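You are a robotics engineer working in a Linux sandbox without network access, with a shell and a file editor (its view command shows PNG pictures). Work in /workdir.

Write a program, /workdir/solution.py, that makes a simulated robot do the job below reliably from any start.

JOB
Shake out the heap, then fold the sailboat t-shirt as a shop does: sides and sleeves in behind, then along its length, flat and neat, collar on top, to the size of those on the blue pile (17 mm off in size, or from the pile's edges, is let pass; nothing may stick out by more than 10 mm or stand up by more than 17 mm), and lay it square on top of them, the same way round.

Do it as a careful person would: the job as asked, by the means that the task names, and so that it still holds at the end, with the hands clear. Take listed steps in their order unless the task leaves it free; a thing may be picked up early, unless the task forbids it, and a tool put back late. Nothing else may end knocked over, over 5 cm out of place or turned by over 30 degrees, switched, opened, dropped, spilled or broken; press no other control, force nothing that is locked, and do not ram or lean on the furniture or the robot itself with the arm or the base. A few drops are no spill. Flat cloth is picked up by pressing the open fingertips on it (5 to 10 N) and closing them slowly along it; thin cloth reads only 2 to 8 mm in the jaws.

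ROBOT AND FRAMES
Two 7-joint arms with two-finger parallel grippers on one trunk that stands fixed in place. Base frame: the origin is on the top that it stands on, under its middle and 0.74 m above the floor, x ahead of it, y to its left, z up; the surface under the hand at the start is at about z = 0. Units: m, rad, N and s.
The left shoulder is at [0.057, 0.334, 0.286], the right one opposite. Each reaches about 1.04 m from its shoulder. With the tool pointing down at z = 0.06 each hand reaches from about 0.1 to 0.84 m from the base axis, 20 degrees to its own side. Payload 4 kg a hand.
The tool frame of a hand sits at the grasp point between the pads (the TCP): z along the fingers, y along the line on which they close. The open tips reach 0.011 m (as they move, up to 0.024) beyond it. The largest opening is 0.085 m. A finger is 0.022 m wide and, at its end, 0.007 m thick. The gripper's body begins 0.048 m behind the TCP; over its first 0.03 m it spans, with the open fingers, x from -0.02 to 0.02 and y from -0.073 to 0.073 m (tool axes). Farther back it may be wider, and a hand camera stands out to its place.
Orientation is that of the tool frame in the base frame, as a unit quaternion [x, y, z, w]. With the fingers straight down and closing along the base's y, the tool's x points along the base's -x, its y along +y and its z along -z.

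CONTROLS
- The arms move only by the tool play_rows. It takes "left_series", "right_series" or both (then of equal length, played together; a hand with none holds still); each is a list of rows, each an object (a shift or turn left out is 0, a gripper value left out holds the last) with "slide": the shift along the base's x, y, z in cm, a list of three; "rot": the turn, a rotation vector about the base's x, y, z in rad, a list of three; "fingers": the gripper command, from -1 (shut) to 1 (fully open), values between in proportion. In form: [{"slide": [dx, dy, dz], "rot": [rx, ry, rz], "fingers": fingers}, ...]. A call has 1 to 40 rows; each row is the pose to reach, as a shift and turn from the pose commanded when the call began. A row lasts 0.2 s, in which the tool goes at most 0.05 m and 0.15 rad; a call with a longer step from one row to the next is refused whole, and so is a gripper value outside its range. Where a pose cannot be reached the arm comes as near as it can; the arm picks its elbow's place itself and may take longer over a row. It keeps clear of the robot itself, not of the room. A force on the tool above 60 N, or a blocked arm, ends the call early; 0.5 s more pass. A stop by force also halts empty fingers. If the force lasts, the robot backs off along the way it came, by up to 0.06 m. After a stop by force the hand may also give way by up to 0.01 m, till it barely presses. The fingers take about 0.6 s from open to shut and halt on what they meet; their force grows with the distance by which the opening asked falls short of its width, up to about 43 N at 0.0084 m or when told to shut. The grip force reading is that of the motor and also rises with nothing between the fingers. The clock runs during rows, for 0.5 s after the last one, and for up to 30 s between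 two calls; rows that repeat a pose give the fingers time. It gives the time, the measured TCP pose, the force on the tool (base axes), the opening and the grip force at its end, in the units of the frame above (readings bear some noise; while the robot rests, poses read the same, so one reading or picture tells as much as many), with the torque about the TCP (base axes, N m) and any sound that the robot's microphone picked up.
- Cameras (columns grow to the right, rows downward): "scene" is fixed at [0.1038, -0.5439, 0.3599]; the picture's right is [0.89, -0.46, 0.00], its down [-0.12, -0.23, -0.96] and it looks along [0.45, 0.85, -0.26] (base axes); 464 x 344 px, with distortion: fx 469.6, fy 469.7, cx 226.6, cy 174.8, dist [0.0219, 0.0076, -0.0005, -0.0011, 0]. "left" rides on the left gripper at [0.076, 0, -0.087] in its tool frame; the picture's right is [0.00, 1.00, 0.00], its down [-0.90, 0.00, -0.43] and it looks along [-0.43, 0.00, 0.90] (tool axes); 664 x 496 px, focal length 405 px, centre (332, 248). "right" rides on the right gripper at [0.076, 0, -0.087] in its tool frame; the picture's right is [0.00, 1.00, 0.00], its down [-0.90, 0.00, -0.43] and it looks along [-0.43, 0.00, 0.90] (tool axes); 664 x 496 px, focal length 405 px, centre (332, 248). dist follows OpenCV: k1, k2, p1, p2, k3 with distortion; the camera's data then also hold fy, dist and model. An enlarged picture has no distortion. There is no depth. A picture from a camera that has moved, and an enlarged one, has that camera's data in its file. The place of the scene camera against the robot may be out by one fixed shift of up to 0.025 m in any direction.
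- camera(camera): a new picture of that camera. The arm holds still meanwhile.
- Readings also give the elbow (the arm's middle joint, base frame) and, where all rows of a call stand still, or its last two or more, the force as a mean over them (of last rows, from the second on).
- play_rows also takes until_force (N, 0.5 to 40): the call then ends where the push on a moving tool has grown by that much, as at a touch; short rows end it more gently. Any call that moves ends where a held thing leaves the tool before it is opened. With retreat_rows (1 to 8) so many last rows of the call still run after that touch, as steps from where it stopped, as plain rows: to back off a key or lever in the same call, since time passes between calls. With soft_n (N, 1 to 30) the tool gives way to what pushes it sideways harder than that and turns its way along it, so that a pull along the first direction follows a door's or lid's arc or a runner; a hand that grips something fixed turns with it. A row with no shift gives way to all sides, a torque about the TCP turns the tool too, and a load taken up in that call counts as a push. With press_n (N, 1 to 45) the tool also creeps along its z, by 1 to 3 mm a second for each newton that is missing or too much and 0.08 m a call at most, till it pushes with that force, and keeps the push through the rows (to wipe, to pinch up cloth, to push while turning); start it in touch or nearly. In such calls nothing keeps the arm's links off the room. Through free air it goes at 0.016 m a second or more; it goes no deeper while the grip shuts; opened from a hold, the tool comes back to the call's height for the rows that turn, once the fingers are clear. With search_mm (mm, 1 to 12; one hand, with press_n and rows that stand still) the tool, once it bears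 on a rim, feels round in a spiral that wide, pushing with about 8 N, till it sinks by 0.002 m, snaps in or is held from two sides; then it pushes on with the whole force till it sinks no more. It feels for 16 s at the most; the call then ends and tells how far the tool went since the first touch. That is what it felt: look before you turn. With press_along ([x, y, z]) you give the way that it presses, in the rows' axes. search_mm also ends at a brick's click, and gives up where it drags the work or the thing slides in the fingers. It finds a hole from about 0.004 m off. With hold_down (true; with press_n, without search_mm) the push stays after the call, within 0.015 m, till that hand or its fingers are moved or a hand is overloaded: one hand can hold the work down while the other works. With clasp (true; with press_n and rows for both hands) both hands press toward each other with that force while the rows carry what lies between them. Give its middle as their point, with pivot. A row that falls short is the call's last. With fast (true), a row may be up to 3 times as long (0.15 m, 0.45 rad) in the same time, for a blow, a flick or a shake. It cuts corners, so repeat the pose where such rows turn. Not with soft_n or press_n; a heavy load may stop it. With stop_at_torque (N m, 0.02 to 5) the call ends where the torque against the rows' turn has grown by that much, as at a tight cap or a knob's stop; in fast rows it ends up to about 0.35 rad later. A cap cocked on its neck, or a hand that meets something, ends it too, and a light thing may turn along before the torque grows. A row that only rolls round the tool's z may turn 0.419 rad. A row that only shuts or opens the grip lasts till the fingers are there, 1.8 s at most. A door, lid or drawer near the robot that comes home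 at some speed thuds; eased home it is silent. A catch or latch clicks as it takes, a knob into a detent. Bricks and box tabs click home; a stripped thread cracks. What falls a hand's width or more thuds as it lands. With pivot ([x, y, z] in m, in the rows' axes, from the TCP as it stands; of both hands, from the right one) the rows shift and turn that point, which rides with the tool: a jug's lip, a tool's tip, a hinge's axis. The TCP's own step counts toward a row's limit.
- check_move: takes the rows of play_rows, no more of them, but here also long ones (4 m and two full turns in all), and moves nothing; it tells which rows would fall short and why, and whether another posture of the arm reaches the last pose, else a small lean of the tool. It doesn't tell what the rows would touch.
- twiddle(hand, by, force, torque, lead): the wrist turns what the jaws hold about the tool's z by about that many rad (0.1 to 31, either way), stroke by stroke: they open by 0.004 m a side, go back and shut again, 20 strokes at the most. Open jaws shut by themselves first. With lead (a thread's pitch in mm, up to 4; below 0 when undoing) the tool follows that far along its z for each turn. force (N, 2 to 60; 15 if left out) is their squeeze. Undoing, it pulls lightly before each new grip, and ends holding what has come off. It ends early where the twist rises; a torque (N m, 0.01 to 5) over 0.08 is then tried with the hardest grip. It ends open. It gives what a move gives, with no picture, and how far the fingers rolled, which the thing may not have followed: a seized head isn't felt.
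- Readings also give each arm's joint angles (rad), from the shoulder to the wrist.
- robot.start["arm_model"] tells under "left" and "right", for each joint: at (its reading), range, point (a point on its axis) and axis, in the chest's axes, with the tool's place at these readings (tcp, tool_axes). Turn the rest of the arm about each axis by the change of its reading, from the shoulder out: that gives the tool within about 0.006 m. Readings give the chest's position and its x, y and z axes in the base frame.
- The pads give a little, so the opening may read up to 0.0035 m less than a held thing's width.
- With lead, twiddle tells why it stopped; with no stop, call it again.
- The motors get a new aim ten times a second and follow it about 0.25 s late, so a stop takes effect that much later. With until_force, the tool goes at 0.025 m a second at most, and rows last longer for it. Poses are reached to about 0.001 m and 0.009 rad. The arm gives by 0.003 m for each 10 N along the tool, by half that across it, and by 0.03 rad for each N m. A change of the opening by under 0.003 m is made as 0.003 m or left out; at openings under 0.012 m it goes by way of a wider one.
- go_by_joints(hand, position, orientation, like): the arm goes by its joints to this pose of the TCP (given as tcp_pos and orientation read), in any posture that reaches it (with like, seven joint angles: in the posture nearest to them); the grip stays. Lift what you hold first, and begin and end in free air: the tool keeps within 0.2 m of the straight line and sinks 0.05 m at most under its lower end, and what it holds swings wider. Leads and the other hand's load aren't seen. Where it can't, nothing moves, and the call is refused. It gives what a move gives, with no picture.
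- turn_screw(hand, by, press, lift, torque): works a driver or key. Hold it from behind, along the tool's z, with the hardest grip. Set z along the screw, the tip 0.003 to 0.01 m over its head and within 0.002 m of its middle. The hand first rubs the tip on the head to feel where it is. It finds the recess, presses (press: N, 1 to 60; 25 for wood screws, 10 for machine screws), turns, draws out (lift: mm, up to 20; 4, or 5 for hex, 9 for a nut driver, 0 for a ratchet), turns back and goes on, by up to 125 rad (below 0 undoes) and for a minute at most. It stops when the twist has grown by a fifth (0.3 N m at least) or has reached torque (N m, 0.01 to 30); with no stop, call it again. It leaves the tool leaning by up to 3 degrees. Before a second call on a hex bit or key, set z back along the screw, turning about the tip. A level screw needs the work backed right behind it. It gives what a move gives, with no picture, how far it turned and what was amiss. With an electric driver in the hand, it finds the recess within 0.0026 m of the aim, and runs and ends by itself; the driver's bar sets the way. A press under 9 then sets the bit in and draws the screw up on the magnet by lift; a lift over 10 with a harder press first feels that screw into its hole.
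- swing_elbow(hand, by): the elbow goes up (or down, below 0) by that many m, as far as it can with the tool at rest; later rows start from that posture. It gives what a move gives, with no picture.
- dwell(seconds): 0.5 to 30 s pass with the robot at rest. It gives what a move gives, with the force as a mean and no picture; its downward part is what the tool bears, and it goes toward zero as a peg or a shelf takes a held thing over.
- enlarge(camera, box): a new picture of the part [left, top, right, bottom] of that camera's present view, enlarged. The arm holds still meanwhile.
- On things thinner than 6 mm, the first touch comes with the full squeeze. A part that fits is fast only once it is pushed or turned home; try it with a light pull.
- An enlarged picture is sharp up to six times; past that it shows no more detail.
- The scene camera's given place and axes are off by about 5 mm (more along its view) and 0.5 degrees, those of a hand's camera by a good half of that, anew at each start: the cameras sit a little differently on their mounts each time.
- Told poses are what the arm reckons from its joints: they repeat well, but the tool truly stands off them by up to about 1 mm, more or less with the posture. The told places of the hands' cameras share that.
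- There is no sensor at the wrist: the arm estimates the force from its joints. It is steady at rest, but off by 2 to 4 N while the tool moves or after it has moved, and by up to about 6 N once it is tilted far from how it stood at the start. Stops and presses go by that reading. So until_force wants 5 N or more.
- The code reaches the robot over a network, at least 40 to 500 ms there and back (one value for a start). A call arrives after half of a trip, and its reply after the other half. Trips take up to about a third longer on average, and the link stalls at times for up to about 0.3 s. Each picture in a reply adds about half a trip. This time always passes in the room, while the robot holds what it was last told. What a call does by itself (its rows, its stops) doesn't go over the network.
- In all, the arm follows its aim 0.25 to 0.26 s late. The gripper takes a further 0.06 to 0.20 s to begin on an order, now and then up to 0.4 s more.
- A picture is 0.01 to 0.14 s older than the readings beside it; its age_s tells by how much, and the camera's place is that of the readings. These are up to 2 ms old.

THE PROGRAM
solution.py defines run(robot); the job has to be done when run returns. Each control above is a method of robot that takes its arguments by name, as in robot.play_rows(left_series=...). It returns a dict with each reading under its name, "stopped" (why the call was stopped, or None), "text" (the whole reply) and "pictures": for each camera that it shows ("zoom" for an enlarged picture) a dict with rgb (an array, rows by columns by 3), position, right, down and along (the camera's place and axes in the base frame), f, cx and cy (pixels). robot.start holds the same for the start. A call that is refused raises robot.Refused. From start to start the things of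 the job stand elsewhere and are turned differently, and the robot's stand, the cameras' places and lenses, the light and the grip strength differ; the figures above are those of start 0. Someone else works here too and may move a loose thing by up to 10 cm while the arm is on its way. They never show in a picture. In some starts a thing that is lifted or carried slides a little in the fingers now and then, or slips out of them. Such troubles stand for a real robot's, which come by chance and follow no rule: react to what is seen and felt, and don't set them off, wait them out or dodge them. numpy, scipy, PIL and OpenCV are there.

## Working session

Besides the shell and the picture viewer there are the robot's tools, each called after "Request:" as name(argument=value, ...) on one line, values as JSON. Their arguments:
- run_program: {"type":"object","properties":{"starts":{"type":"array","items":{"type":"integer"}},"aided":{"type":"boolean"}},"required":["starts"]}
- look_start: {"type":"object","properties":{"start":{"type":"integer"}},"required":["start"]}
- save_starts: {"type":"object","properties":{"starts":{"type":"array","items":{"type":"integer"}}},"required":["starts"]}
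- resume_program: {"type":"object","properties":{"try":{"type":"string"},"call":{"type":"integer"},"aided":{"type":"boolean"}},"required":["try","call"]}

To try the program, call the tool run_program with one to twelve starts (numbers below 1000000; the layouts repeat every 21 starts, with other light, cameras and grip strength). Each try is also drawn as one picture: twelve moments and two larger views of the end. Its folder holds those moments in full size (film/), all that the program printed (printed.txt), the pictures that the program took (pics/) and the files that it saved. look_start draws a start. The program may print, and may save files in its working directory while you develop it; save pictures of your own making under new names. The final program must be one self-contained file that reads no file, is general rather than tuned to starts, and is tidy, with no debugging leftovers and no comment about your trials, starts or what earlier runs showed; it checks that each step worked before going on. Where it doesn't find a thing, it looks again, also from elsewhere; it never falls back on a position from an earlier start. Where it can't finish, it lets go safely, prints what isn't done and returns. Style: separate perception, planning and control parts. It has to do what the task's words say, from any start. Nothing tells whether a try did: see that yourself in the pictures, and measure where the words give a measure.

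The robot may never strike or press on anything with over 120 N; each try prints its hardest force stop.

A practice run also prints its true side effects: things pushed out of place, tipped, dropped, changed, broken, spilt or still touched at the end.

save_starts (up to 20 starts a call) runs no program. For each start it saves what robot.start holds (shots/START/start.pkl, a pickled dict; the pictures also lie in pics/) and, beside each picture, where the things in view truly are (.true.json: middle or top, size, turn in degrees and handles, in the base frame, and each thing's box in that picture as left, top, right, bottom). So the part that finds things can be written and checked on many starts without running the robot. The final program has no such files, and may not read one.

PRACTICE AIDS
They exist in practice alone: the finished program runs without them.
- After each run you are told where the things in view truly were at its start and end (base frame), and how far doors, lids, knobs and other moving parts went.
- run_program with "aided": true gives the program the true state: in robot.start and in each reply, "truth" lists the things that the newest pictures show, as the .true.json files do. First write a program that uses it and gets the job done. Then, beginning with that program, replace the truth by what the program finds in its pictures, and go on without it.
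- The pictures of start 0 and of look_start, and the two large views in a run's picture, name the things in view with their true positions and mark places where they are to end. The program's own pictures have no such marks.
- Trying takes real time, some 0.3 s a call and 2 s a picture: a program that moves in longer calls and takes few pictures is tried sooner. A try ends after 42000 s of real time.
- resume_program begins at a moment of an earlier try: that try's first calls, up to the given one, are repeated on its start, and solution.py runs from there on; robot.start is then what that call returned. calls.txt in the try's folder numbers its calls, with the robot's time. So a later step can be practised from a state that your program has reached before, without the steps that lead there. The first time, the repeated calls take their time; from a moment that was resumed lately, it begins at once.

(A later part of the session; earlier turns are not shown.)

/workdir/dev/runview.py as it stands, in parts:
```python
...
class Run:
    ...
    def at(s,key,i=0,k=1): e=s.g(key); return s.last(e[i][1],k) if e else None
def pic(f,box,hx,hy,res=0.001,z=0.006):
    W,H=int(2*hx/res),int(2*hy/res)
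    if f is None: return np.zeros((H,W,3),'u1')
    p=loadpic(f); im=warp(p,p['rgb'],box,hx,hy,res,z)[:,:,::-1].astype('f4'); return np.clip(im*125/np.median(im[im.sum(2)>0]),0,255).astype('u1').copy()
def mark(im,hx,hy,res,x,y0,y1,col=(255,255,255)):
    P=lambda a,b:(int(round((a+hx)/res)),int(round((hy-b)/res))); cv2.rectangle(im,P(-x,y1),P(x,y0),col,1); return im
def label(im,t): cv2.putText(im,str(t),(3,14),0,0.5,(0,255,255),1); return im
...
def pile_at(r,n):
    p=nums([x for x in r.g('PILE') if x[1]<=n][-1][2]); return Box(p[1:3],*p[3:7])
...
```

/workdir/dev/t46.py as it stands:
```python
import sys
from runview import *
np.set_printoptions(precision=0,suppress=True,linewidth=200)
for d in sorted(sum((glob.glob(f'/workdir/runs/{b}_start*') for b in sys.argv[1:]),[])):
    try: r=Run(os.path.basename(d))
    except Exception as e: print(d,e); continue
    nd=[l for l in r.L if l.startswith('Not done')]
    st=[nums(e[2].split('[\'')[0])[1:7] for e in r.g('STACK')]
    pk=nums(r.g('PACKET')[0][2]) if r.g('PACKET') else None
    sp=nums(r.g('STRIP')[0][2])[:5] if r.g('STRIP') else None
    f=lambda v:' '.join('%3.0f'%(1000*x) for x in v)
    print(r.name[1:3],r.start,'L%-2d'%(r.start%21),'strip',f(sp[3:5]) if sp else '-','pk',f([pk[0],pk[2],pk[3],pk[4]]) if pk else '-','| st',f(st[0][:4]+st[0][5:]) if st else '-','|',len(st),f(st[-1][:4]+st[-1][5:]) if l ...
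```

Request:
run_program(starts=[504,505,506,507,508,509,510,511,512,513,514,515])

```text
start 504: the program ran to its end; ended at 444 s after 281 calls; force stops 0; side effects: tee pile was pushed out of place; picture: runs/025_start504/film.png
truly, at the start (base frame, m): sailboat t-shirt middle [0.446, -0.018, 0.032], its own corners (two of the hem, then the upper outer ends) [[0.524, -0.003, 0.001], [0.453, -0.02, 0.001], [0.385, 0.074, 0.001], [0.51, -0.087, 0.001]], the middle of its top edge [0.36, -0.006, 0.005], 21% lying open; folded t-shirt middle [0.266, 0.206, 0.031], turned -165.0 degrees; folded t-shirt middle [0.278, 0.196, 0.01], turned -168.0 degrees
truly, at the end (base frame, m): sailboat t-shirt middle [0.39, 0.302, 0.054], its own corners (two of the hem, then the upper outer ends) [[0.429, 0.239, 0.052], [0.384, 0.223, 0.049], [0.372, 0.266, 0.058], [0.465, 0.301, 0.05]], the middle of its top edge [0.422, 0.185, 0.043], 30% lying open; folded t-shirt middle [0.39, 0.288, 0.031], turned -163.0 degrees

start 505: the program ran to its end; ended at 718 s after 296 calls; force stops 0; side effects: none; picture: runs/025_start505/film.png
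truly, at the start (base frame, m): sailboat t-shirt middle [0.372, -0.062, 0.032], its own corners (two of the hem, then the upper outer ends) [[0.451, -0.067, 0.001], [0.378, -0.066, 0.001], [0.335, 0.042, 0.001], [0.417, -0.145, 0.001]], the middle of its top edge [0.292, -0.029, 0.005], 21% lying open; folded t-shirt middle [0.321, 0.262, 0.031], turned -176.0 degrees; folded t-shirt middle [0.328, 0.25, 0.01], turned -179.0 degrees
truly, at the end (base frame, m): sailboat t-shirt middle [0.312, 0.336, 0.053], its own corners (two of the hem, then the upper outer ends) [[0.338, 0.269, 0.057], [0.313, 0.249, 0.049], [0.269, 0.31, 0.055], [0.324, 0.317, 0.061]], the middle of its top edge [0.309, 0.217, 0.043], 30% lying open

start 506: the program ran to its end; ended at 473 s after 247 calls; force stops 0; side effects: tee pile was pushed out of place; picture: runs/025_start506/film.png
truly, at the start (base frame, m): sailboat t-shirt middle [0.579, -0.032, 0.032], its own corners (two of the hem, then the upper outer ends) [[0.658, -0.039, 0.001], [0.585, -0.036, 0.001], [0.544, 0.073, 0.001], [0.622, -0.116, 0.001]], the middle of its top edge [0.499, 0.003, 0.005], 21% lying open; folded t-shirt middle [0.35, 0.158, 0.031], turned 153.0 degrees; folded t-shirt middle [0.354, 0.149, 0.01], turned 151.0 degrees
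truly, at the end (base frame, m): sailboat t-shirt middle [0.411, 0.309, 0.055], its own corners (two of the hem, then the upper outer ends) [[0.387, 0.238, 0.056], [0.353, 0.243, 0.049], [0.379, 0.308, 0.063], [0.451, 0.269, 0.059]], the middle of its top edge [0.348, 0.206, 0.043], 29% lying open; folded t-shirt middle [0.407, 0.297, 0.031], turned 156.0 degrees; folded t-shirt middle [0.413, 0.288, 0.01], turned 154.0 degrees

start 507: the program ran to its end; ended at 453 s after 245 calls; force stops 0; side effects: none; picture: runs/025_start507/film.png
truly, at the start (base frame, m): sailboat t-shirt middle [0.602, -0.077, 0.032], its own corners (two of the hem, then the upper outer ends) [[0.681, -0.073, 0.001], [0.609, -0.081, 0.001], [0.552, 0.021, 0.001], [0.657, -0.154, 0.001]], the middle of its top edge [0.518, -0.055, 0.005], 21% lying open; folded t-shirt middle [0.394, 0.252, 0.031], turned -166.0 degrees; folded t-shirt middle [0.406, 0.242, 0.01], turned -169.0 degrees
truly, at the end (base frame, m): sailboat t-shirt middle [0.394, 0.264, 0.054], its own corners (two of the hem, then the upper outer ends) [[0.43, 0.197, 0.051], [0.393, 0.182, 0.05], [0.379, 0.226, 0.056], [0.438, 0.265, 0.05]], the middle of its top edge [0.42, 0.148, 0.043], 29% lying open; folded t-shirt middle [0.402, 0.258, 0.031], turned -164.0 degrees; folded t-shirt middle [0.408, 0.243, 0.01], turned -169.0 degrees

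start 508: the program ran to its end; ended at 474 s after 267 calls; force stops 0; side effects: none; picture: runs/025_start508/film.png
truly, at the start (base frame, m): sailboat t-shirt middle [0.443, -0.03, 0.032], its own corners (two of the hem, then the upper outer ends) [[0.52, -0.009, 0.001], [0.45, -0.032, 0.001], [0.374, 0.056, 0.001], [0.513, -0.094, 0.001]], the middle of its top edge [0.356, -0.025, 0.005], 21% lying open; folded t-shirt middle [0.259, 0.216, 0.031], turned -169.0 degrees; folded t-shirt middle [0.272, 0.206, 0.01], turned -171.0 degrees
truly, at the end (base frame, m): sailboat t-shirt middle [0.251, 0.217, 0.053], its own corners (two of the hem, then the upper outer ends) [[0.263, 0.148, 0.051], [0.232, 0.144, 0.05], [0.245, 0.196, 0.046], [0.282, 0.225, 0.056]], the middle of its top edge [0.278, 0.106, 0.022], 30% lying open; folded t-shirt middle [0.249, 0.227, 0.031], turned -170.0 degrees

start 509: the program ran to its end; ended at 507 s after 319 calls; force stops 0; side effects: tee pile was pushed out of place; picture: runs/025_start509/film.png
truly, at the start (base frame, m): sailboat t-shirt middle [0.294, -0.326, 0.032], its own corners (two of the hem, then the upper outer ends) [[0.344, -0.388, 0.001], [0.295, -0.334, 0.001], [0.346, -0.228, 0.001], [0.264, -0.415, 0.001]], the middle of its top edge [0.264, -0.245, 0.005], 21% lying open; folded t-shirt middle [0.256, -0.073, 0.031], turned 130.0 degrees; folded t-shirt middle [0.247, -0.078, 0.01], turned 128.0 degrees
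truly, at the end (base frame, m): sailboat t-shirt middle [0.248, 0.046, 0.055], its own corners (two of the hem, then the upper outer ends) [[0.2, -0.005, 0.052], [0.186, 0.019, 0.05], [0.215, 0.068, 0.057], [0.259, -0.004, 0.057]], the middle of its top edge [0.159, -0.043, 0.042], 29% lying open; folded t-shirt middle [0.241, 0.04, 0.031], turned 131.0 degrees; folded t-shirt middle [0.232, 0.034, 0.01], turned 128.0 degrees

start 510: the program ran to its end; ended at 582 s after 238 calls; force stops 0; side effects: none; picture: runs/025_start510/film.png
truly, at the start (base frame, m): sailboat t-shirt middle [0.361, -0.025, 0.032], its own corners (two of the hem, then the upper outer ends) [[0.441, -0.026, 0.001], [0.368, -0.029, 0.001], [0.319, 0.077, 0.001], [0.411, -0.106, 0.001]], the middle of its top edge [0.279, 0.003, 0.005], 20% lying open
truly, at the end (base frame, m): sailboat t-shirt middle [0.259, 0.28, 0.055], its own corners (two of the hem, then the upper outer ends) [[0.284, 0.212, 0.052], [0.232, 0.206, 0.05], [0.247, 0.27, 0.063], [0.331, 0.255, 0.055]], the middle of its top edge [0.241, 0.154, 0.041], 29% lying open; folded t-shirt middle [0.268, 0.271, 0.031], turned 179.0 degrees; folded t-shirt middle [0.26, 0.258, 0.01], turned 174.0 degrees

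start 511: the program ran to its end; ended at 474 s after 259 calls; force stops 0; side effects: none; picture: runs/025_start511/film.png
truly, at the start (base frame, m): sailboat t-shirt middle [0.598, -0.029, 0.032], its own corners (two of the hem, then the upper outer ends) [[0.677, -0.038, 0.001], [0.605, -0.033, 0.001], [0.566, 0.077, 0.001], [0.64, -0.114, 0.001]], the middle of its top edge [0.52, 0.008, 0.005], 21% lying open; folded t-shirt middle [0.345, 0.228, 0.031], turned 158.0 degrees; folded t-shirt middle [0.35, 0.219, 0.01], turned 155.0 degrees
truly, at the end (base frame, m): sailboat t-shirt middle [0.368, 0.239, 0.054], its own corners (two of the hem, then the upper outer ends) [[0.375, 0.154, 0.055], [0.322, 0.172, 0.051], [0.325, 0.228, 0.056], [0.434, 0.205, 0.063]], the middle of its top edge [0.325, 0.126, 0.04], 29% lying open; folded t-shirt middle [0.361, 0.224, 0.01], turned 156.0 degrees

start 512: the program ran to its end; ended at 456 s after 242 calls; force stops 0; side effects: none; picture: runs/025_start512/film.png
truly, at the start (base frame, m): sailboat t-shirt middle [0.635, -0.042, 0.032], its own corners (two of the hem, then the upper outer ends) [[0.71, -0.067, 0.001], [0.64, -0.047, 0.001], [0.626, 0.069, 0.001], [0.657, -0.133, 0.001]], the middle of its top edge [0.566, 0.011, 0.005], 21% lying open; folded t-shirt middle [0.487, 0.206, 0.031], turned -179.0 degrees; folded t-shirt middle [0.491, 0.196, 0.01], turned 178.0 degrees
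truly, at the end (base frame, m): sailboat t-shirt middle [0.482, 0.204, 0.055], its own corners (two of the hem, then the upper outer ends) [[0.51, 0.123, 0.056], [0.482, 0.123, 0.051], [0.435, 0.166, 0.05], [0.506, 0.209, 0.053]], the middle of its top edge [0.473, 0.09, 0.043], 27% lying open; folded t-shirt middle [0.478, 0.195, 0.031], turned -179.0 degrees; folded t-shirt middle [0.491, 0.189, 0.01], turned 179.0 degrees

start 513: the program ran to its end; ended at 432 s after 256 calls; force stops 0; side effects: tee pile was pushed out of place; picture: runs/025_start513/film.png
truly, at the start (base frame, m): sailboat t-shirt middle [0.536, -0.044, 0.032], its own corners (two of the hem, then the upper outer ends) [[0.613, -0.027, 0.001], [0.543, -0.046, 0.001], [0.471, 0.046, 0.001], [0.602, -0.111, 0.001]], the middle of its top edge [0.449, -0.034, 0.005], 20% lying open; folded t-shirt middle [0.375, 0.197, 0.031], turned 176.0 degrees; folded t-shirt middle [0.374, 0.187, 0.01], turned 174.0 degrees
truly, at the end (base frame, m): sailboat t-shirt middle [0.364, 0.321, 0.053], its own corners (two of the hem, then the upper outer ends) [[0.371, 0.244, 0.051], [0.323, 0.243, 0.051], [0.339, 0.309, 0.062], [0.402, 0.305, 0.051]], the middle of its top edge [0.372, 0.206, 0.043], 30% lying open; folded t-shirt middle [0.372, 0.302, 0.031], turned 179.0 degrees; folded t-shirt middle [0.375, 0.293, 0.01], turned 177.0 degrees

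start 514: the program ran to its end; ended at 540 s after 302 calls; force stops 0; side effects: none; picture: runs/025_start514/film.png
truly, at the start (base frame, m): sailboat t-shirt middle [0.381, -0.313, 0.032], its own corners (two of the hem, then the upper outer ends) [[0.445, -0.36, 0.001], [0.384, -0.32, 0.001], [0.406, -0.205, 0.001], [0.375, -0.407, 0.001]], the middle of its top edge [0.331, -0.242, 0.005], 20% lying open; folded t-shirt middle [0.535, -0.015, 0.031], turned 131.0 degrees; folded t-shirt middle [0.528, -0.021, 0.01], turned 128.0 degrees
truly, at the end (base frame, m): sailboat t-shirt middle [0.549, -0.002, 0.055], its own corners (two of the hem, then the upper outer ends) [[0.506, -0.062, 0.059], [0.482, -0.046, 0.05], [0.495, -0.003, 0.05], [0.584, -0.039, 0.058]], the middle of its top edge [0.474, -0.094, 0.043], 28% lying open

start 515: the program ran to its end; ended at 497 s after 280 calls; force stops 0; side effects: none; picture: runs/025_start515/film.png
truly, at the start (base frame, m): sailboat t-shirt middle [0.464, -0.034, 0.032], its own corners (two of the hem, then the upper outer ends) [[0.544, -0.034, 0.001], [0.471, -0.038, 0.001], [0.421, 0.067, 0.001], [0.515, -0.114, 0.001]], the middle of its top edge [0.382, -0.007, 0.005], 21% lying open; folded t-shirt middle [0.314, 0.26, 0.031], turned -173.0 degrees; folded t-shirt middle [0.324, 0.249, 0.01], turned -175.0 degrees
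truly, at the end (base frame, m): sailboat t-shirt middle [0.306, 0.287, 0.054], its own corners (two of the hem, then the upper outer ends) [[0.335, 0.228, 0.05], [0.29, 0.216, 0.05], [0.276, 0.262, 0.059], [0.329, 0.269, 0.055]], the middle of its top edge [0.317, 0.157, 0.04], 30% lying open; folded t-shirt middle [0.318, 0.277, 0.031], turned -170.0 degrees; folded t-shirt middle [0.326, 0.25, 0.01], turned -175.0 degrees
```

```bash
cd /workdir; for d in runs/025_start*; do cp -al $d keep/ ; done; cd dev; cat /tmp/mockall.txt | cut -c1-170; ./py t46.py 025 | cut -c1-120; for s in $(seq 504 515); do echo "== $s"; grep -h "^OP\|STROKE\|^STACK" ../runs/025_start$s/log.txt | sed -E "s/ \['.*//; s/^STACK [0-9]*/   ->/" | tr '\n' ' ' | sed 's/OP /\n/g'; echo; done
```

```text
504 t 331 worst -0.003 cpu 238.4 ROOM 2 [-0.15 -0.05] heap 290 180 SITE [ 0.38 -0.09] 1.7453292519943295 db 8.5 0.0 1.8 0.0 0.0 0 mock 0
505 t 312 worst -0.011 cpu 355.4 ROOM 0 [0. 0.] heap 278 29 SITE [ 0.32 -0.11] 1.7453292519943295 db 42.8 0.0 5.0 13.8 0.0 0 mock 4
506 t 306 worst -0.003 cpu 189.3 ROOM 1 [-0.   -0.15] heap 275 152 SITE [ 0.38 -0.1 ] 1.5707963267948966 db 7.5 0.0 0.0 0.0 0.0 0 mock 0
507 t 275 worst -0.001 cpu 116.7 ROOM 0 [0. 0.] heap 282 81 SITE [ 0.47 -0.11] 1.7453292519943295 db 4.6 0.0 0.0 0.0 2.0 0 mock 0
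508 t 353 worst -0.004 cpu 159.1 ROOM 2 [-0.15 -0.05] heap 292 103 SITE [ 0.36 -0.09] 1.7453292519943295 db 10.3 0.0 5.0 0.0 0.0 0 mock 0
509 t 333 worst -0.029 cpu 332.9 ROOM 2 [ 0.1  -0.05] heap 274 278 SITE [ 0.43 -0.16] 0.6981317007977318 db 3.0 0.0 0.0 27.0 0.0 2 mock 26
510 t 333 worst -0.004 cpu 503.3 ROOM 0 [0. 0.] heap 270 122 SITE [ 0.31 -0.1 ] 1.5707963267948966 db 38.7 2.1 6.8 28.8 0.0 6 mock 0
511 t 279 worst 0.002 cpu 123.7 ROOM 0 [0. 0.] heap 265 85 SITE [ 0.42 -0.12] 6.1086523819801535 db 4.4 0.0 0.0 0.0 0.0 2 mock 0
512 t 273 worst 0.002 cpu 130.7 ROOM 0 [0. 0.] heap 239 97 SITE [ 0.43 -0.13] 6.1086523819801535 db 3.0 0.0 1.8 0.0 0.0 0 mock 0
513 t 296 worst 0.004 cpu 298.8 ROOM 1 [ 0.    -0.099] heap 287 249 SITE [ 0.47 -0.08] 1.7453292519943295 db 3.8 0.0 0.0 0.0 0.0 0 mock 0
Traceback (most recent call last):
  File "/workdir/dev/t16.py", line 30, in <module>
    s=int(sys.argv[2]); m=mock.Mock(s%21,tables.load(s%21),True); m.hook=hook()
                                         ~~~~~~~~~~~^^^^^^
  File "/workdir/dev/tables.py", line 4, in load
    return pickle.load(open(fs[0],'rb'))[0] if fs else mock.table_of(s)
                                                       ~~~~~~~~~~~~~^^^
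  File "/workdir/dev/mock.py", line 65, in table_of
    vs=[sol.View(util.loadpic(f)) for f in fs]; wood=[vs[2].wood_colour(),vs[3].wood_colour()]
                                                      ~~^^^
IndexError: list index out of range
515 t 306 worst -0.004 cpu 178.1 ROOM 0 [0. 0.] heap 280 102 SITE [ 0.36 -0.1 ] 1.7453292519943295 db 13.2 0.0 15.8 0.0 0.0 0 mock 0
516 t 205 worst -0.01 cpu 265.0 ROOM 0 [0. 0.] heap 277 215 SITE [ 0.49 -0.12] 1.5707963267948966 db 3.1 0.0 0.0 0.0 0.0 0 mock 0
517 t 211 worst -0.006 cpu 166.0 ROOM 0 [0. 0.] heap 263 122 SITE [ 0.38 -0.11] 1.7453292519943295 db 13.1 0.0 1.8 1.8 0.0 0 mock 0
518 t 266 worst -0.006 cpu 386.2 ROOM 2 [-0.25 -0.05] heap 289 316 SITE [ 0.35 -0.1 ] 1.5707963267948966 db 11.0 0.0 5.0 0.0 0.0 2 mock 0
519 t 211 worst -0.007 cpu 668.6 ROOM 1 [-0.  -0.1] heap 282 628 SITE [ 0.53 -0.1 ] 1.7453292519943295 db 4.6 0.0 0.0 0.0 0.0 0 mock 0
520 t 280 worst -0.06 cpu 470.6 ROOM 2 [ 0.2  -0.05] heap 245 423 SITE [ 0.39 -0.2 ] 1.0471975511965976 db 3.1 0.0 5.0 6.8 0.0 2 mock 26
521 t 246 worst -0.038 cpu 321.2 ROOM 0 [0. 0.] heap 278 285 SITE [0.42 0.14] 5.759586531581287 db 1.4 0.0 4.0 0.0 0.0 0 mock 26
522 t 207 worst 0.0 cpu 275.9 ROOM 0 [0. 0.] heap 284 243 SITE [ 0.41 -0.1 ] 1.3962634015954636 db 4.9 0.0 0.0 0.0 0.0 0 mock 0
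25 504 L0  strip 183 442 pk  -1  -9 194 223 | st   5   0   8   1   8 | 5  -2   3   9  -4   7  
25 505 L1  strip 193 441 pk  -1   6 202 231 | st   8  -3  10   7  13 | 5  -6  10  17  14   8  
25 506 L2  strip 182 444 pk  -2   1 190 224 | st   0  -3   4  -9  14 | 5  -2  -2  -1  -7  12  
25 507 L3  strip 184 443 pk  -8  32 190 225 | st   5  -1   8  -8  14 | 5   2  -0   8   0  15  
25 508 L4  strip 183 444 pk  -7  76 192 201 | st   5   6  15 -23  11 | 5  21  -5  -5  -9  10  
25 509 L5  strip 179 444 pk   0 -16 180 240 | st   4  -5  -3   2  11 | 5  -4  -1   4  -5   7  
25 510 L6  strip 178 442 pk  -2  83 189 220 | st   9  -6   7  -2  12 | 4   3   4   8  -1  38  
25 511 L7  strip 180 445 pk  -5  43 186 230 | st  -2   2   2  -4  14 | 5 -14  14 -22   9  16  
25 512 L8  strip 176 447 pk  -6  22 179 222 | st -13   2  -0  -4  12 | 5  -1  -4   9 -14  12  
25 513 L9  strip 182 440 pk  -2  11 194 230 | st  16  12 -10   2  25 | 5  16  10  -7  -0   9  
25 514 L10 strip 168 438 pk   5   3 176 226 | st   6  -9   4  -9  10 | 2  -1  -2   6  -8  10 no free way for the arms wa
25 515 L11 strip 181 439 pk  -0 -43 184 229 | st  -2  -1   0   6  10 | 5   1  -3  -1  13   9  
== 504
   -> [0.005 0.    0.008 0.001] 0.068 0.008 [] 
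firm x -0.016 angle -0.027 STROKE 0.0 0    -> [-0.002  0.007  0.008  0.   ] 0.067 0.011 [] 
shove x 0.016 angle -0.007 STROKE 0.1 0    -> [-0.001  0.002  0.008  0.001] 0.069 0.009 [] 
firm y -0.016 angle -0.021 STROKE 1.2 0    -> [-0.002  0.003  0.003  0.005] 0.067 0.007 [] 
shove y 0.016 angle -0.014 STROKE 1.2 0    -> [-0.002  0.003  0.009 -0.004] 0.067 0.007 [] 
== 505
   -> [ 0.008 -0.003  0.01   0.007] 0.067 0.013 
shove x -0.016 angle -0.036 STROKE 4.9 -0.3    -> [-0.012  0.014  0.017  0.01 ] 0.068 0.011 
firm x 0.016 angle -0.003 STROKE 3.3 0.3    -> [-0.002  0.006  0.017  0.008] 0.067 0.01 
shove y -0.016 angle 0.008 STROKE 0.0 0    -> [-0.002  0.006  0.022  0.013] 0.066 0.011 
firm y -0.016 angle -0.011 STROKE 2.8 0    -> [-0.006  0.01   0.017  0.014] 0.068 0.008 
== 506
   -> [ 0.    -0.003  0.004 -0.009] 0.065 0.014 [] 
light x -0.016 angle -0.062 STROKE 0.0 0    -> [-0.003 -0.001  0.003 -0.009] 0.065 0.012 [] 
shove x 0.016 angle -0.066 STROKE 0.0 0    -> [-0.002 -0.002  0.003 -0.008] 0.067 0.013 [] 
light y -0.016 angle -0.059 STROKE 0.0 0    -> [-0.002 -0.002  0.004 -0.007] 0.067 0.012 [] 
shove y -0.016 angle -0.063 STROKE 0.0 0    -> [-0.002 -0.002 -0.001 -0.007] 0.065 0.012 [] 
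== 507
   -> [ 0.005 -0.001  0.008 -0.008] 0.064 0.014 [] 
shove x -0.016 angle -0.014 STROKE 0.0 0    -> [-0.008  0.008  0.006 -0.001] 0.062 0.013 [] 
light x 0.016 angle 0.034 STROKE 0.0 0    -> [-0.001  0.003  0.006  0.   ] 0.061 0.015 [] 
firm turn 0.002 angle 0.015 STROKE 0.0 0    -> [-0.005  0.009  0.01  -0.003] 0.064 0.016 [] 
firm x 0.016 angle 0.022 STROKE 0.0 0    -> [ 0.002 -0.     0.008  0.   ] 0.06 0.015 [] 
== 508
   -> [ 0.005  0.006  0.015 -0.023] 0.068 0.011 
shove x 0.016 angle -0.009 STROKE 0.0 0    -> [ 0.022 -0.011  0.003 -0.016] 0.069 0.01 
firm x -0.0165 angle -0.036 STROKE 0.0 0    -> [ 0.019 -0.002  0.003 -0.014] 0.068 0.009 
shove y -0.016 angle -0.033 STROKE 0.0 0    -> [ 0.02  -0.003 -0.008 -0.005] 0.069 0.01 
firm y 0.016 angle -0.016 STROKE 0.0 0    -> [ 0.021 -0.005 -0.005 -0.009] 0.07 0.01 
== 509
   -> [ 0.004 -0.005 -0.003  0.002] 0.07 0.011 [] 
shove x -0.016 angle -0.046 STROKE 0.0 0    -> [-0.002 -0.005 -0.003  0.002] 0.07 0.011 [] 
firm x -0.016 angle -0.033 STROKE 0.0 0    -> [-0.006 -0.    -0.003  0.001] 0.07 0.009 [] 
shove y 0.016 angle -0.01 STROKE 0.0 0    -> [-0.005 -0.    -0.003 -0.001] 0.071 0.009 [] 
firm y 0.016 angle -0.003 STROKE 0.0 0    -> [-0.004 -0.001  0.004 -0.005] 0.072 0.007 [] 
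== 510
   -> [ 0.009 -0.006  0.007 -0.002] 0.067 0.012 [] 
shove x -0.016 angle -0.009 STROKE 5.4 -0.3    -> [-0.009  0.01  -0.001  0.002] 0.067 0.035 
firm x 0.016 angle 0.026 STROKE 2.9 0.15    -> [0.001 0.006 0.001 0.002] 0.066 0.022 
shove y 0.016 angle 0.037 NOSTROKE 3.0 
firm y 0.016 angle 0.037 STROKE 0.0 0    -> [ 0.003  0.004  0.008 -0.001] 0.068 0.038 
== 511
   -> [-0.002  0.002  0.002 -0.004] 0.069 0.014 [] 
firm x 0.016 angle 0.06 STROKE 0.0 0    -> [ 0.003 -0.001 -0.003 -0.002] 0.066 0.014 [] 
shove x -0.016 angle 0.019 STROKE 1.2 -0.15    -> [-0.013  0.013 -0.005  0.003] 0.066 0.014 [] 
firm y 0.016 angle 0.049 STROKE 0.0 0    -> [-0.012  0.013  0.001 -0.002] 0.067 0.015 [] 
shove y -0.016 angle 0.043 STROKE 0.0 0    -> [-0.014  0.014 -0.022  0.009] 0.066 0.016 
== 512
   -> [-0.013  0.002 -0.    -0.004] 0.072 0.012 [] 
light x 0.016 angle 0.026 STROKE 0.0 0    -> [-0.009 -0.     0.001 -0.004] 0.071 0.012 [] 
shove x 0.016 angle 0.023 STROKE 0.0 0    -> [ 0.005 -0.006 -0.002 -0.004] 0.071 0.013 [] 
light y -0.016 angle -0.052 STROKE 0.0 0    -> [ 0.003 -0.006 -0.006  0.   ] 0.07 0.013 [] 
shove y 0.016 angle -0.06 STROKE 0.0 0    -> [-0.001 -0.004  0.009 -0.014] 0.071 0.012 [] 
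== 513
   -> [ 0.016  0.012 -0.01   0.002] 0.063 0.025 
shove x -0.016 angle -0.092 STROKE 1.2 -0.15    -> [ 0.014  0.012 -0.01   0.002] 0.063 0.01 
light x -0.016 angle -0.089 STROKE 0.0 0    -> [ 0.009  0.012 -0.01   0.002] 0.063 0.044 
firm turn 0.002 angle -0.051 STROKE 0.7 0    -> [ 0.008  0.012 -0.008  0.001] 0.062 0.03 
firm x 0.016 angle -0.049 STROKE 0.0 0    -> [ 0.016  0.01  -0.007 -0.   ] 0.061 0.009 
== 514
   -> [ 0.006 -0.009  0.004 -0.009] 0.067 0.01 [] 
firm x -0.016 angle -0.033 STROKE 0.0 0    -> [-0.001 -0.002  0.006 -0.008] 0.067 0.01 [] 
shove x -0.016 angle -0.012 STROKE 1.1 0 
== 515
   -> [-0.002 -0.001  0.     0.006] 0.062 0.01 [] 
light x 0.016 angle -0.018 STROKE 0.7 0    -> [ 0.009 -0.003  0.001  0.004] 0.059 0.011 [] 
shove x -0.016 angle -0.049 STROKE 1.8 -0.15    -> [-0.009  0.006 -0.001  0.006] 0.061 0.011 [] 
light y 0.016 angle -0.011 STROKE 0.0 0    -> [-0.001 -0.001  0.009 -0.002] 0.061 0.009 [] 
shove y -0.016 angle -0.002 STROKE 0.0 0    -> [ 0.001 -0.003 -0.001  0.013] 0.059 0.009 [] 
```

```bash
cd /workdir/dev; cat > v21.py <<'E'
import sys
from runview import *
rows=[]
for s in sys.argv[2:]:
    r=Run(f'{sys.argv[1]}_start{s}'); pile=pile_at(r,r.g('STACK')[0][1]); res=0.00095; ims=[]
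    for i,e in enumerate(r.g('STACK')[:5]):
        ops=[o[2] for o in r.g('OP') if o[1]<e[1]]
        ims.append(label(mark(pic(r.at('STACK',i,2)[0],pile,0.14,0.15,res,0.035),0.14,0.15,res,0.0945,-0.1145,0.1145),f"{s} {' '.join(ops[-1].split()[1:4]) if ops else ''}"))
    rows.append(np.hstack(ims+[ims[0]*0]*(5-len(ims))))
cv2.imwrite('/workdir/view/a.png',np.vstack(rows))
E
./py v21.py 025 504 511 509 508; for s in 504 506 508 509 513; do grep -h "^PILE" ../runs/025_start$s/log.txt | tail -1; done; grep -h "press_n': 7.0" ../runs/025_start5{04,09,11,14}/log.txt | cut -c1-200
```

```text
PILE 178 [0.387 0.294] -1.258 0.192 0.2296 0.04
PILE 147 [0.407 0.3  ] -1.965 0.1917 0.2305 0.045
PILE 160 [0.259 0.215] -1.358 0.1914 0.2313 0.039
PILE 216 [0.246 0.041] -2.412 0.191 0.2306 0.041
PILE 156 [0.369 0.306] -1.572 0.1901 0.2281 0.034
#213 play_rows n=8 {'press_n': 7.0, 'press_along': [0, 0, -1]} real=113 t=379.7 l:[0.46, 0.314, 0.06] w=0.0856 g=0.9 F=[-3.7, -0.2, 5.5] q=[0.3, 0.6, 0.3, 2.0, -0.3, 0.6, -0.0] e=[0.29, 0.27, 0.63]
#251 play_rows n=8 {'press_n': 7.0, 'press_along': [0, 0, -1]} real=96 t=414.5 l:[0.36, 0.385, 0.06] w=0.0856 g=0.1 F=[2.6, -1.8, 6.5] q=[-0.1, 0.5, 0.1, 2.3, -0.1, 0.4, 1.5] e=[0.25, 0.36, 0.66]
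#164 play_rows n=12 {'press_n': 7.0, 'press_along': [0, 0, -1]} real=105 t=298.2 l:[0.469, 0.002, 0.028] w=0.0245 g=0.9 F=[1.5, 0.2, 4.6] q=[0.9, 0.8, 0.3, 1.6, -0.3, 0.8, -1.1] e=[0.27, 0.1, 0.56] r:
#273 play_rows n=8 {'press_n': 7.0, 'press_along': [0, 0, -1]} real=76 t=460.8 l:[0.295, -0.01, 0.06] w=0.0856 g=0.9 F=[-1.7, 4.1, 4.8] q=[1.0, 0.6, 0.0, 1.9, -0.0, 0.6, -0.1] e=[0.2, 0.13, 0.63]
#308 play_rows n=8 {'press_n': 7.0, 'press_along': [0, 0, -1]} real=57 t=496.4 l:[0.194, -0.009, 0.06] w=0.0853 g=1.2 F=[1.0, 3.9, 5.8] q=[1.1, 0.6, -0.2, 2.1, 0.2, 0.5, 1.0] e=[0.17, 0.14, 0.65]
#195 play_rows n=7 {'press_n': 7.0, 'press_along': [0, 0, -1]} real=100 t=389.4 r:[0.28, 0.251, 0.06] w=0.0857 g=0.0 F=[2.0, -2.3, 5.8] q=[1.2, 1.0, 0.1, 1.1, -0.1, 1.1, -1.5] e=[0.18, -0.0, 0.52]
#230 play_rows n=7 {'press_n': 7.0, 'press_along': [0, 0, -1]} real=92 t=439.3 r:[0.335, 0.157, 0.061] w=0.0851 g=0.1 F=[0.3, 2.9, 4.2] q=[0.9, 0.9, -0.2, 1.4, 0.2, 0.9, -0.0] e=[0.25, -0.08, 0.56]
#220 play_rows n=8 {'press_n': 7.0, 'press_along': [0, 0, -1]} real=102 t=382.1 l:[0.375, 0.157, 0.06] w=0.0856 g=0.9 F=[0.2, 1.0, 6.8] q=[0.2, 0.6, -0.3, 2.1, 0.4, 0.5, -0.0] e=[0.28, 0.28, 0.64]
```

View /workdir/view/a.png

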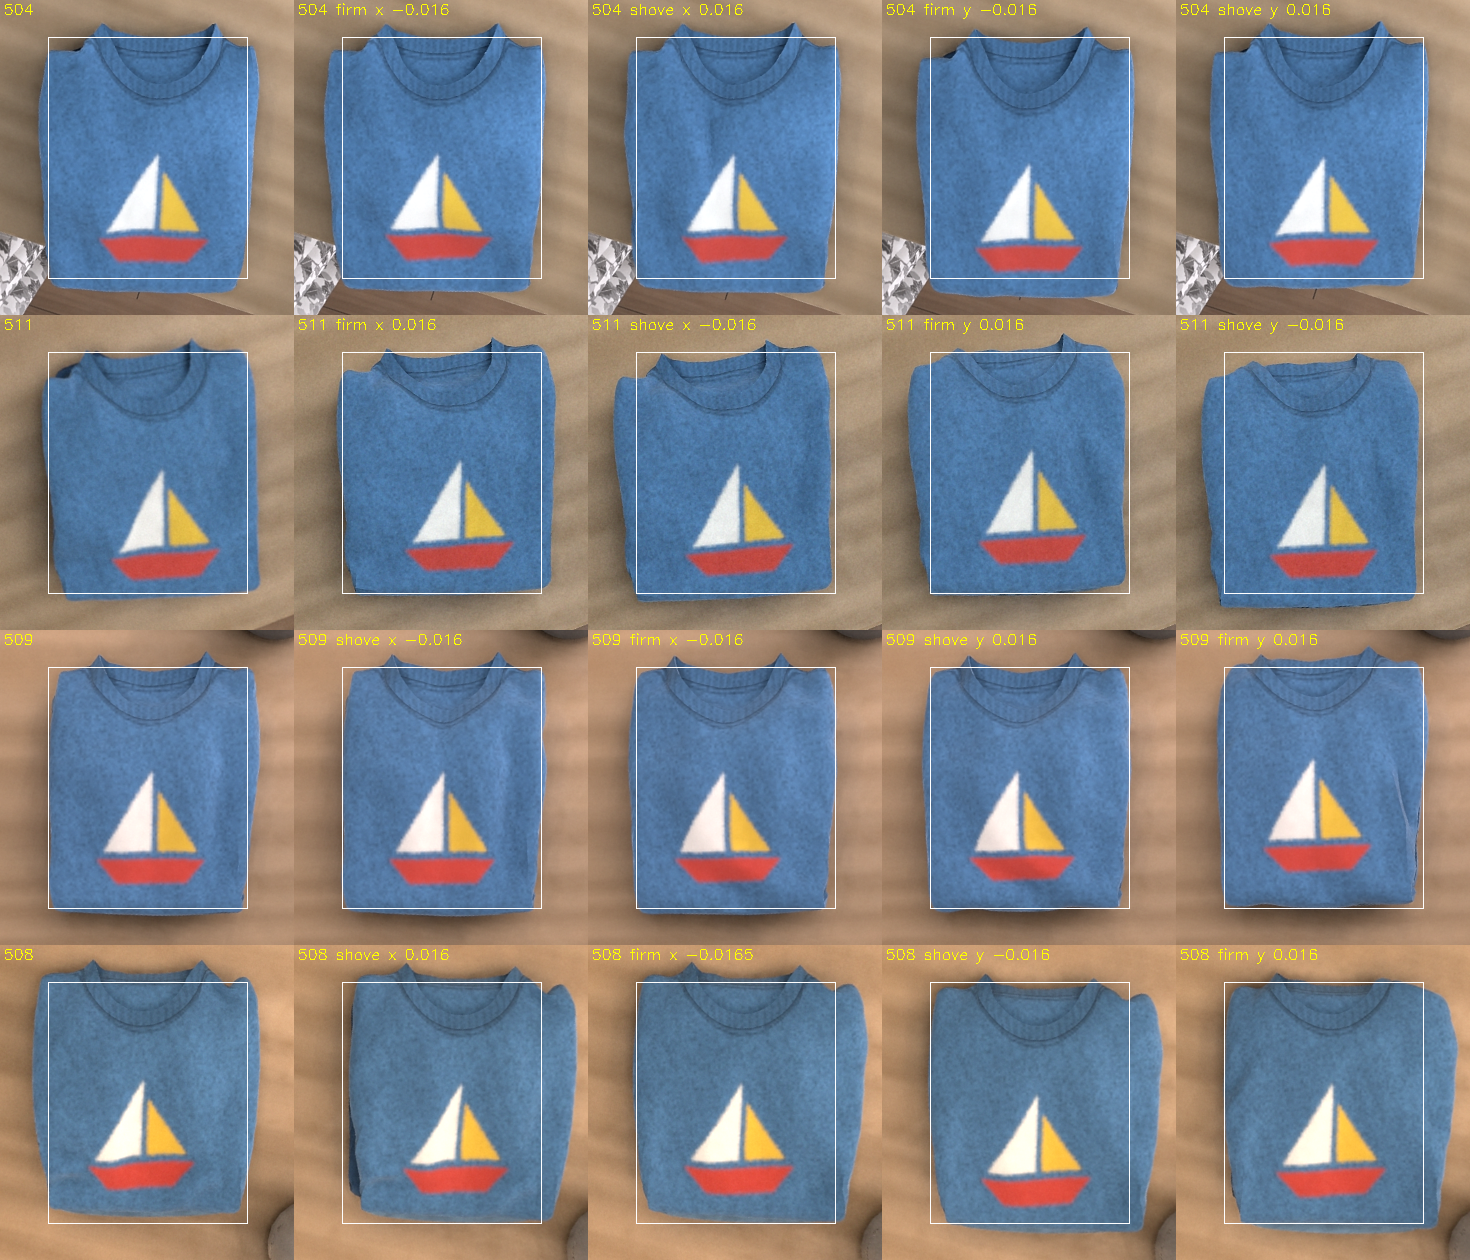

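```bash
cd /workdir/dev; cat v18.py; grep -n "Not done" -B22 ../runs/025_start514/log.txt | cut -c1-330
```

```text
import sys,pickle
from runview import *
ims=[]
for a in sys.argv[1:]:
    name,k=a.split(':'); b,s=name.split('_'); r=Run(f'{b}_start{s}'); e=r.g('STACK')[int(k)]
    table,wood=pickle.load(open(r.dir+'/table.pkl','rb')); pile=pile_at(r,r.g('STACK')[0][1]); fs=r.last(e[1],2)
    views=[view_of(r,f) for f in fs]; st=Stack(views,table,pile); print(a,np.round(st.overhang,3))
    hx,hy,res=0.125,0.14,0.001
    for f,v in zip(fs,views):
        im=pic(f,pile,hx,hy,res,pile.height+0.017); c=Cloth(v,table,pile,pile.height+0.017)
        q=pile.local(c.outline); cv2.polylines(im,[np.column_stack([(q[:,0]+hx)/res,(hy-q[:,1])/res]).astype('i4')],True,(0,0,255),1)
        ims.append(label(mark(im,hx,hy,res,pile.width/2,-pile.length/2,pile.length/2),a))
    X,Y=np.meshgrid(np.arange(-hx,hx,res),np.arange(hy,-hy,-res)); P=pile.at(X,Y)
    h=relief(views,P[::2,::2].reshape(-1,2)).reshape(P[::2,::2].shape[:2])
    im=cv2.applyColorMap(np.clip((np.nan_to_num(h)-0.02)/0.06*255,0,255).astype('u1'),cv2.COLORMAP_JET); im[np.isnan(h)]=0
    ims.append(mark(cv2.resize(im,ims[-1].shape[1::-1],interpolation=0),hx,hy,res,pile.width/2,-pile.length/2,pile.length/2))
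cv2.imwrite('/workdir/view/a.png',grid(ims,6))
334-#281 check_move n=24 {} real=3 t=None
335-#282 play_rows n=24 {} real=12 t=518.4 l:[0.461, 0.173, 0.462] w=0.0847 g=0.1 F=[0.7, 0.6, 0.1] q=[0.0, 0.3, -0.6, 1.1, 0.3, 1.7, 1.8] e=[0.17, 0.33, 0.69] r:[0.465, -0.187, 0.463] w=0.0851 g=0.0 F=[-0.4, 0.1, 2.0] q=[-0.1, 0.3, -0.7, 1.1, 0.3, 1.7, 2.0] e=[0.16, -0.35, 0.69]
336-#283 check_move n=5 {} real=0 t=None
337-#284 play_rows n=5 {} real=4 t=520.0 l:[0.455, 0.17, 0.463] w=0.0847 g=0.1 F=[-1.3, 0.3, -0.5] q=[-0.1, 0.2, -0.7, 1.2, 0.2, 1.6, 2.4] e=[0.14, 0.35, 0.7] r:[0.456, -0.17, 0.464] w=0.0851 g=0.0 F=[-1.7, -0.2, 1.8] q=[-0.2, 0.2, -0.8, 1.2, 0.3, 1.6, 2.4] e=[0.15, -0.35, 0.7]
338-#285 swing_elbow n=0 {'hand': 'left', 'by': 0.024186634966698466} real=2 t=520.9 l:[0.455, 0.17, 0.464] w=0.0847 g=0.1 F=[-1.2, 0.1, -0.1] q=[-0.1, 0.2, -0.7, 1.2, 0.2, 1.6, 2.4] e=[0.14, 0.35, 0.7] !! left hand out of reach, approached as far as the arm can: row 1
339-#286 swing_elbow n=0 {'hand': 'right', 'by': 0.02519500743707224} real=2 t=521.8 r:[0.456, -0.17, 0.464] w=0.0851 g=0.0 F=[-1.6, 0.2, 1.9] q=[-0.1, 0.2, -0.8, 1.2, 0.3, 1.6, 2.4] e=[0.14, -0.35, 0.7] !! right hand out of reach, approached as far as the arm can: row 1
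340-#287 camera n=0 {'camera': 'left'} real=1 t=None
341-#288 camera n=0 {'camera': 'right'} real=1 t=None
342-#289 check_move n=23 {} real=2 t=None
343-#290 play_rows n=23 {} real=10 t=528.0 l:[0.42, 0.168, 0.456] w=0.0847 g=0.1 F=[1.6, -1.0, 0.2] q=[0.1, 0.2, -0.4, 1.2, 0.1, 1.8, 0.0] e=[0.15, 0.32, 0.7] r:[0.414, -0.17, 0.461] w=0.0851 g=0.0 F=[1.8, 0.4, 1.3] q=[0.2, 0.2, -0.3, 1.1, 0.1, 1.8, -0.1] e=[0.15, -0.32, 0.7]
344-#291 check_move n=4 {} real=0 t=None
345-#292 play_rows n=4 {} real=3 t=529.4 l:[0.401, 0.17, 0.454] w=0.0847 g=0.2 F=[1.7, 0.1, 0.4] q=[0.2, 0.2, -0.3, 1.2, 0.0, 1.8, -0.5] e=[0.13, 0.32, 0.7] r:[0.4, -0.17, 0.454] w=0.0851 g=0.1 F=[0.0, -0.7, 0.4] q=[0.2, 0.2, -0.3, 1.2, 0.0, 1.8, -0.5] e=[0.13, -0.32, 0.7]
346-#293 camera n=0 {'camera': 'left'} real=2 t=None
347-#294 camera n=0 {'camera': 'right'} real=1 t=None
348-#295 check_move n=24 {} real=3 t=None
349-#296 play_rows n=24 {} real=10 t=536.3 l:[0.461, 0.169, 0.461] w=0.0847 g=0.1 F=[0.2, 1.2, -1.1] q=[-0.0, 0.3, -0.7, 1.1, 0.3, 1.7, 1.8] e=[0.18, 0.34, 0.69] r:[0.466, -0.188, 0.461] w=0.0851 g=0.1 F=[-1.4, 1.1, 1.2] q=[-0.0, 0.2, -0.6, 1.2, 0.3, 1.7, 2.1] e=[0.15, -0.34, 0.7]
350-#297 check_move n=5 {} real=0 t=None
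351-#298 play_rows n=5 {} real=3 t=537.9 l:[0.456, 0.17, 0.464] w=0.0847 g=0.0 F=[0.6, -0.3, -0.4] q=[-0.2, 0.2, -0.9, 1.2, 0.3, 1.6, 2.4] e=[0.15, 0.35, 0.7] r:[0.455, -0.17, 0.464] w=0.0851 g=0.1 F=[0.6, 0.5, 1.5] q=[-0.1, 0.2, -0.8, 1.2, 0.3, 1.6, 2.4] e=[0.14, -0.35, 0.7]
352-#299 swing_elbow n=0 {'hand': 'left', 'by': 0.026303363898577885} real=2 t=539.0 l:[0.455, 0.17, 0.464] w=0.0847 g=0.0 F=[0.9, 1.0, 0.8] q=[-0.1, 0.2, -0.7, 1.2, 0.2, 1.6, 2.4] e=[0.14, 0.35, 0.7] !! left hand out of reach, approached as far as the arm can: row 1
353-#300 swing_elbow n=0 {'hand': 'right', 'by': 0.023949972117095136} real=2 t=539.9 r:[0.455, -0.17, 0.464] w=0.0851 g=0.0 F=[0.6, 0.5, 1.8] q=[-0.1, 0.2, -0.7, 1.2, 0.3, 1.6, 2.4] e=[0.14, -0.35, 0.7] !! right hand out of reach, approached as far as the arm can: row 1
354-#301 camera n=0 {'camera': 'left'} real=1 t=None
355-#302 camera n=0 {'camera': 'right'} real=1 t=None
356:Not done: no free way for the arms was found; the pile was not found.
```

```bash
cd /workdir/dev; ./py v18.py 025_513:0 025_513:1 025_513:2 025_510:0 025_510:1 025_510:3 025_505:0 025_505:1
```

```text
025_513:0 [ 0.016  0.012 -0.01   0.002]
025_513:1 [ 0.014  0.012 -0.01   0.002]
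025_513:2 [ 0.009  0.012 -0.01   0.002]
025_510:0 [ 0.009 -0.006  0.007 -0.002]
025_510:1 [-0.009  0.01  -0.001  0.002]
025_510:3 [ 0.003  0.004  0.008 -0.001]
025_505:0 [ 0.007 -0.003  0.01   0.007]
025_505:1 [-0.012  0.014  0.017  0.01 ]
```

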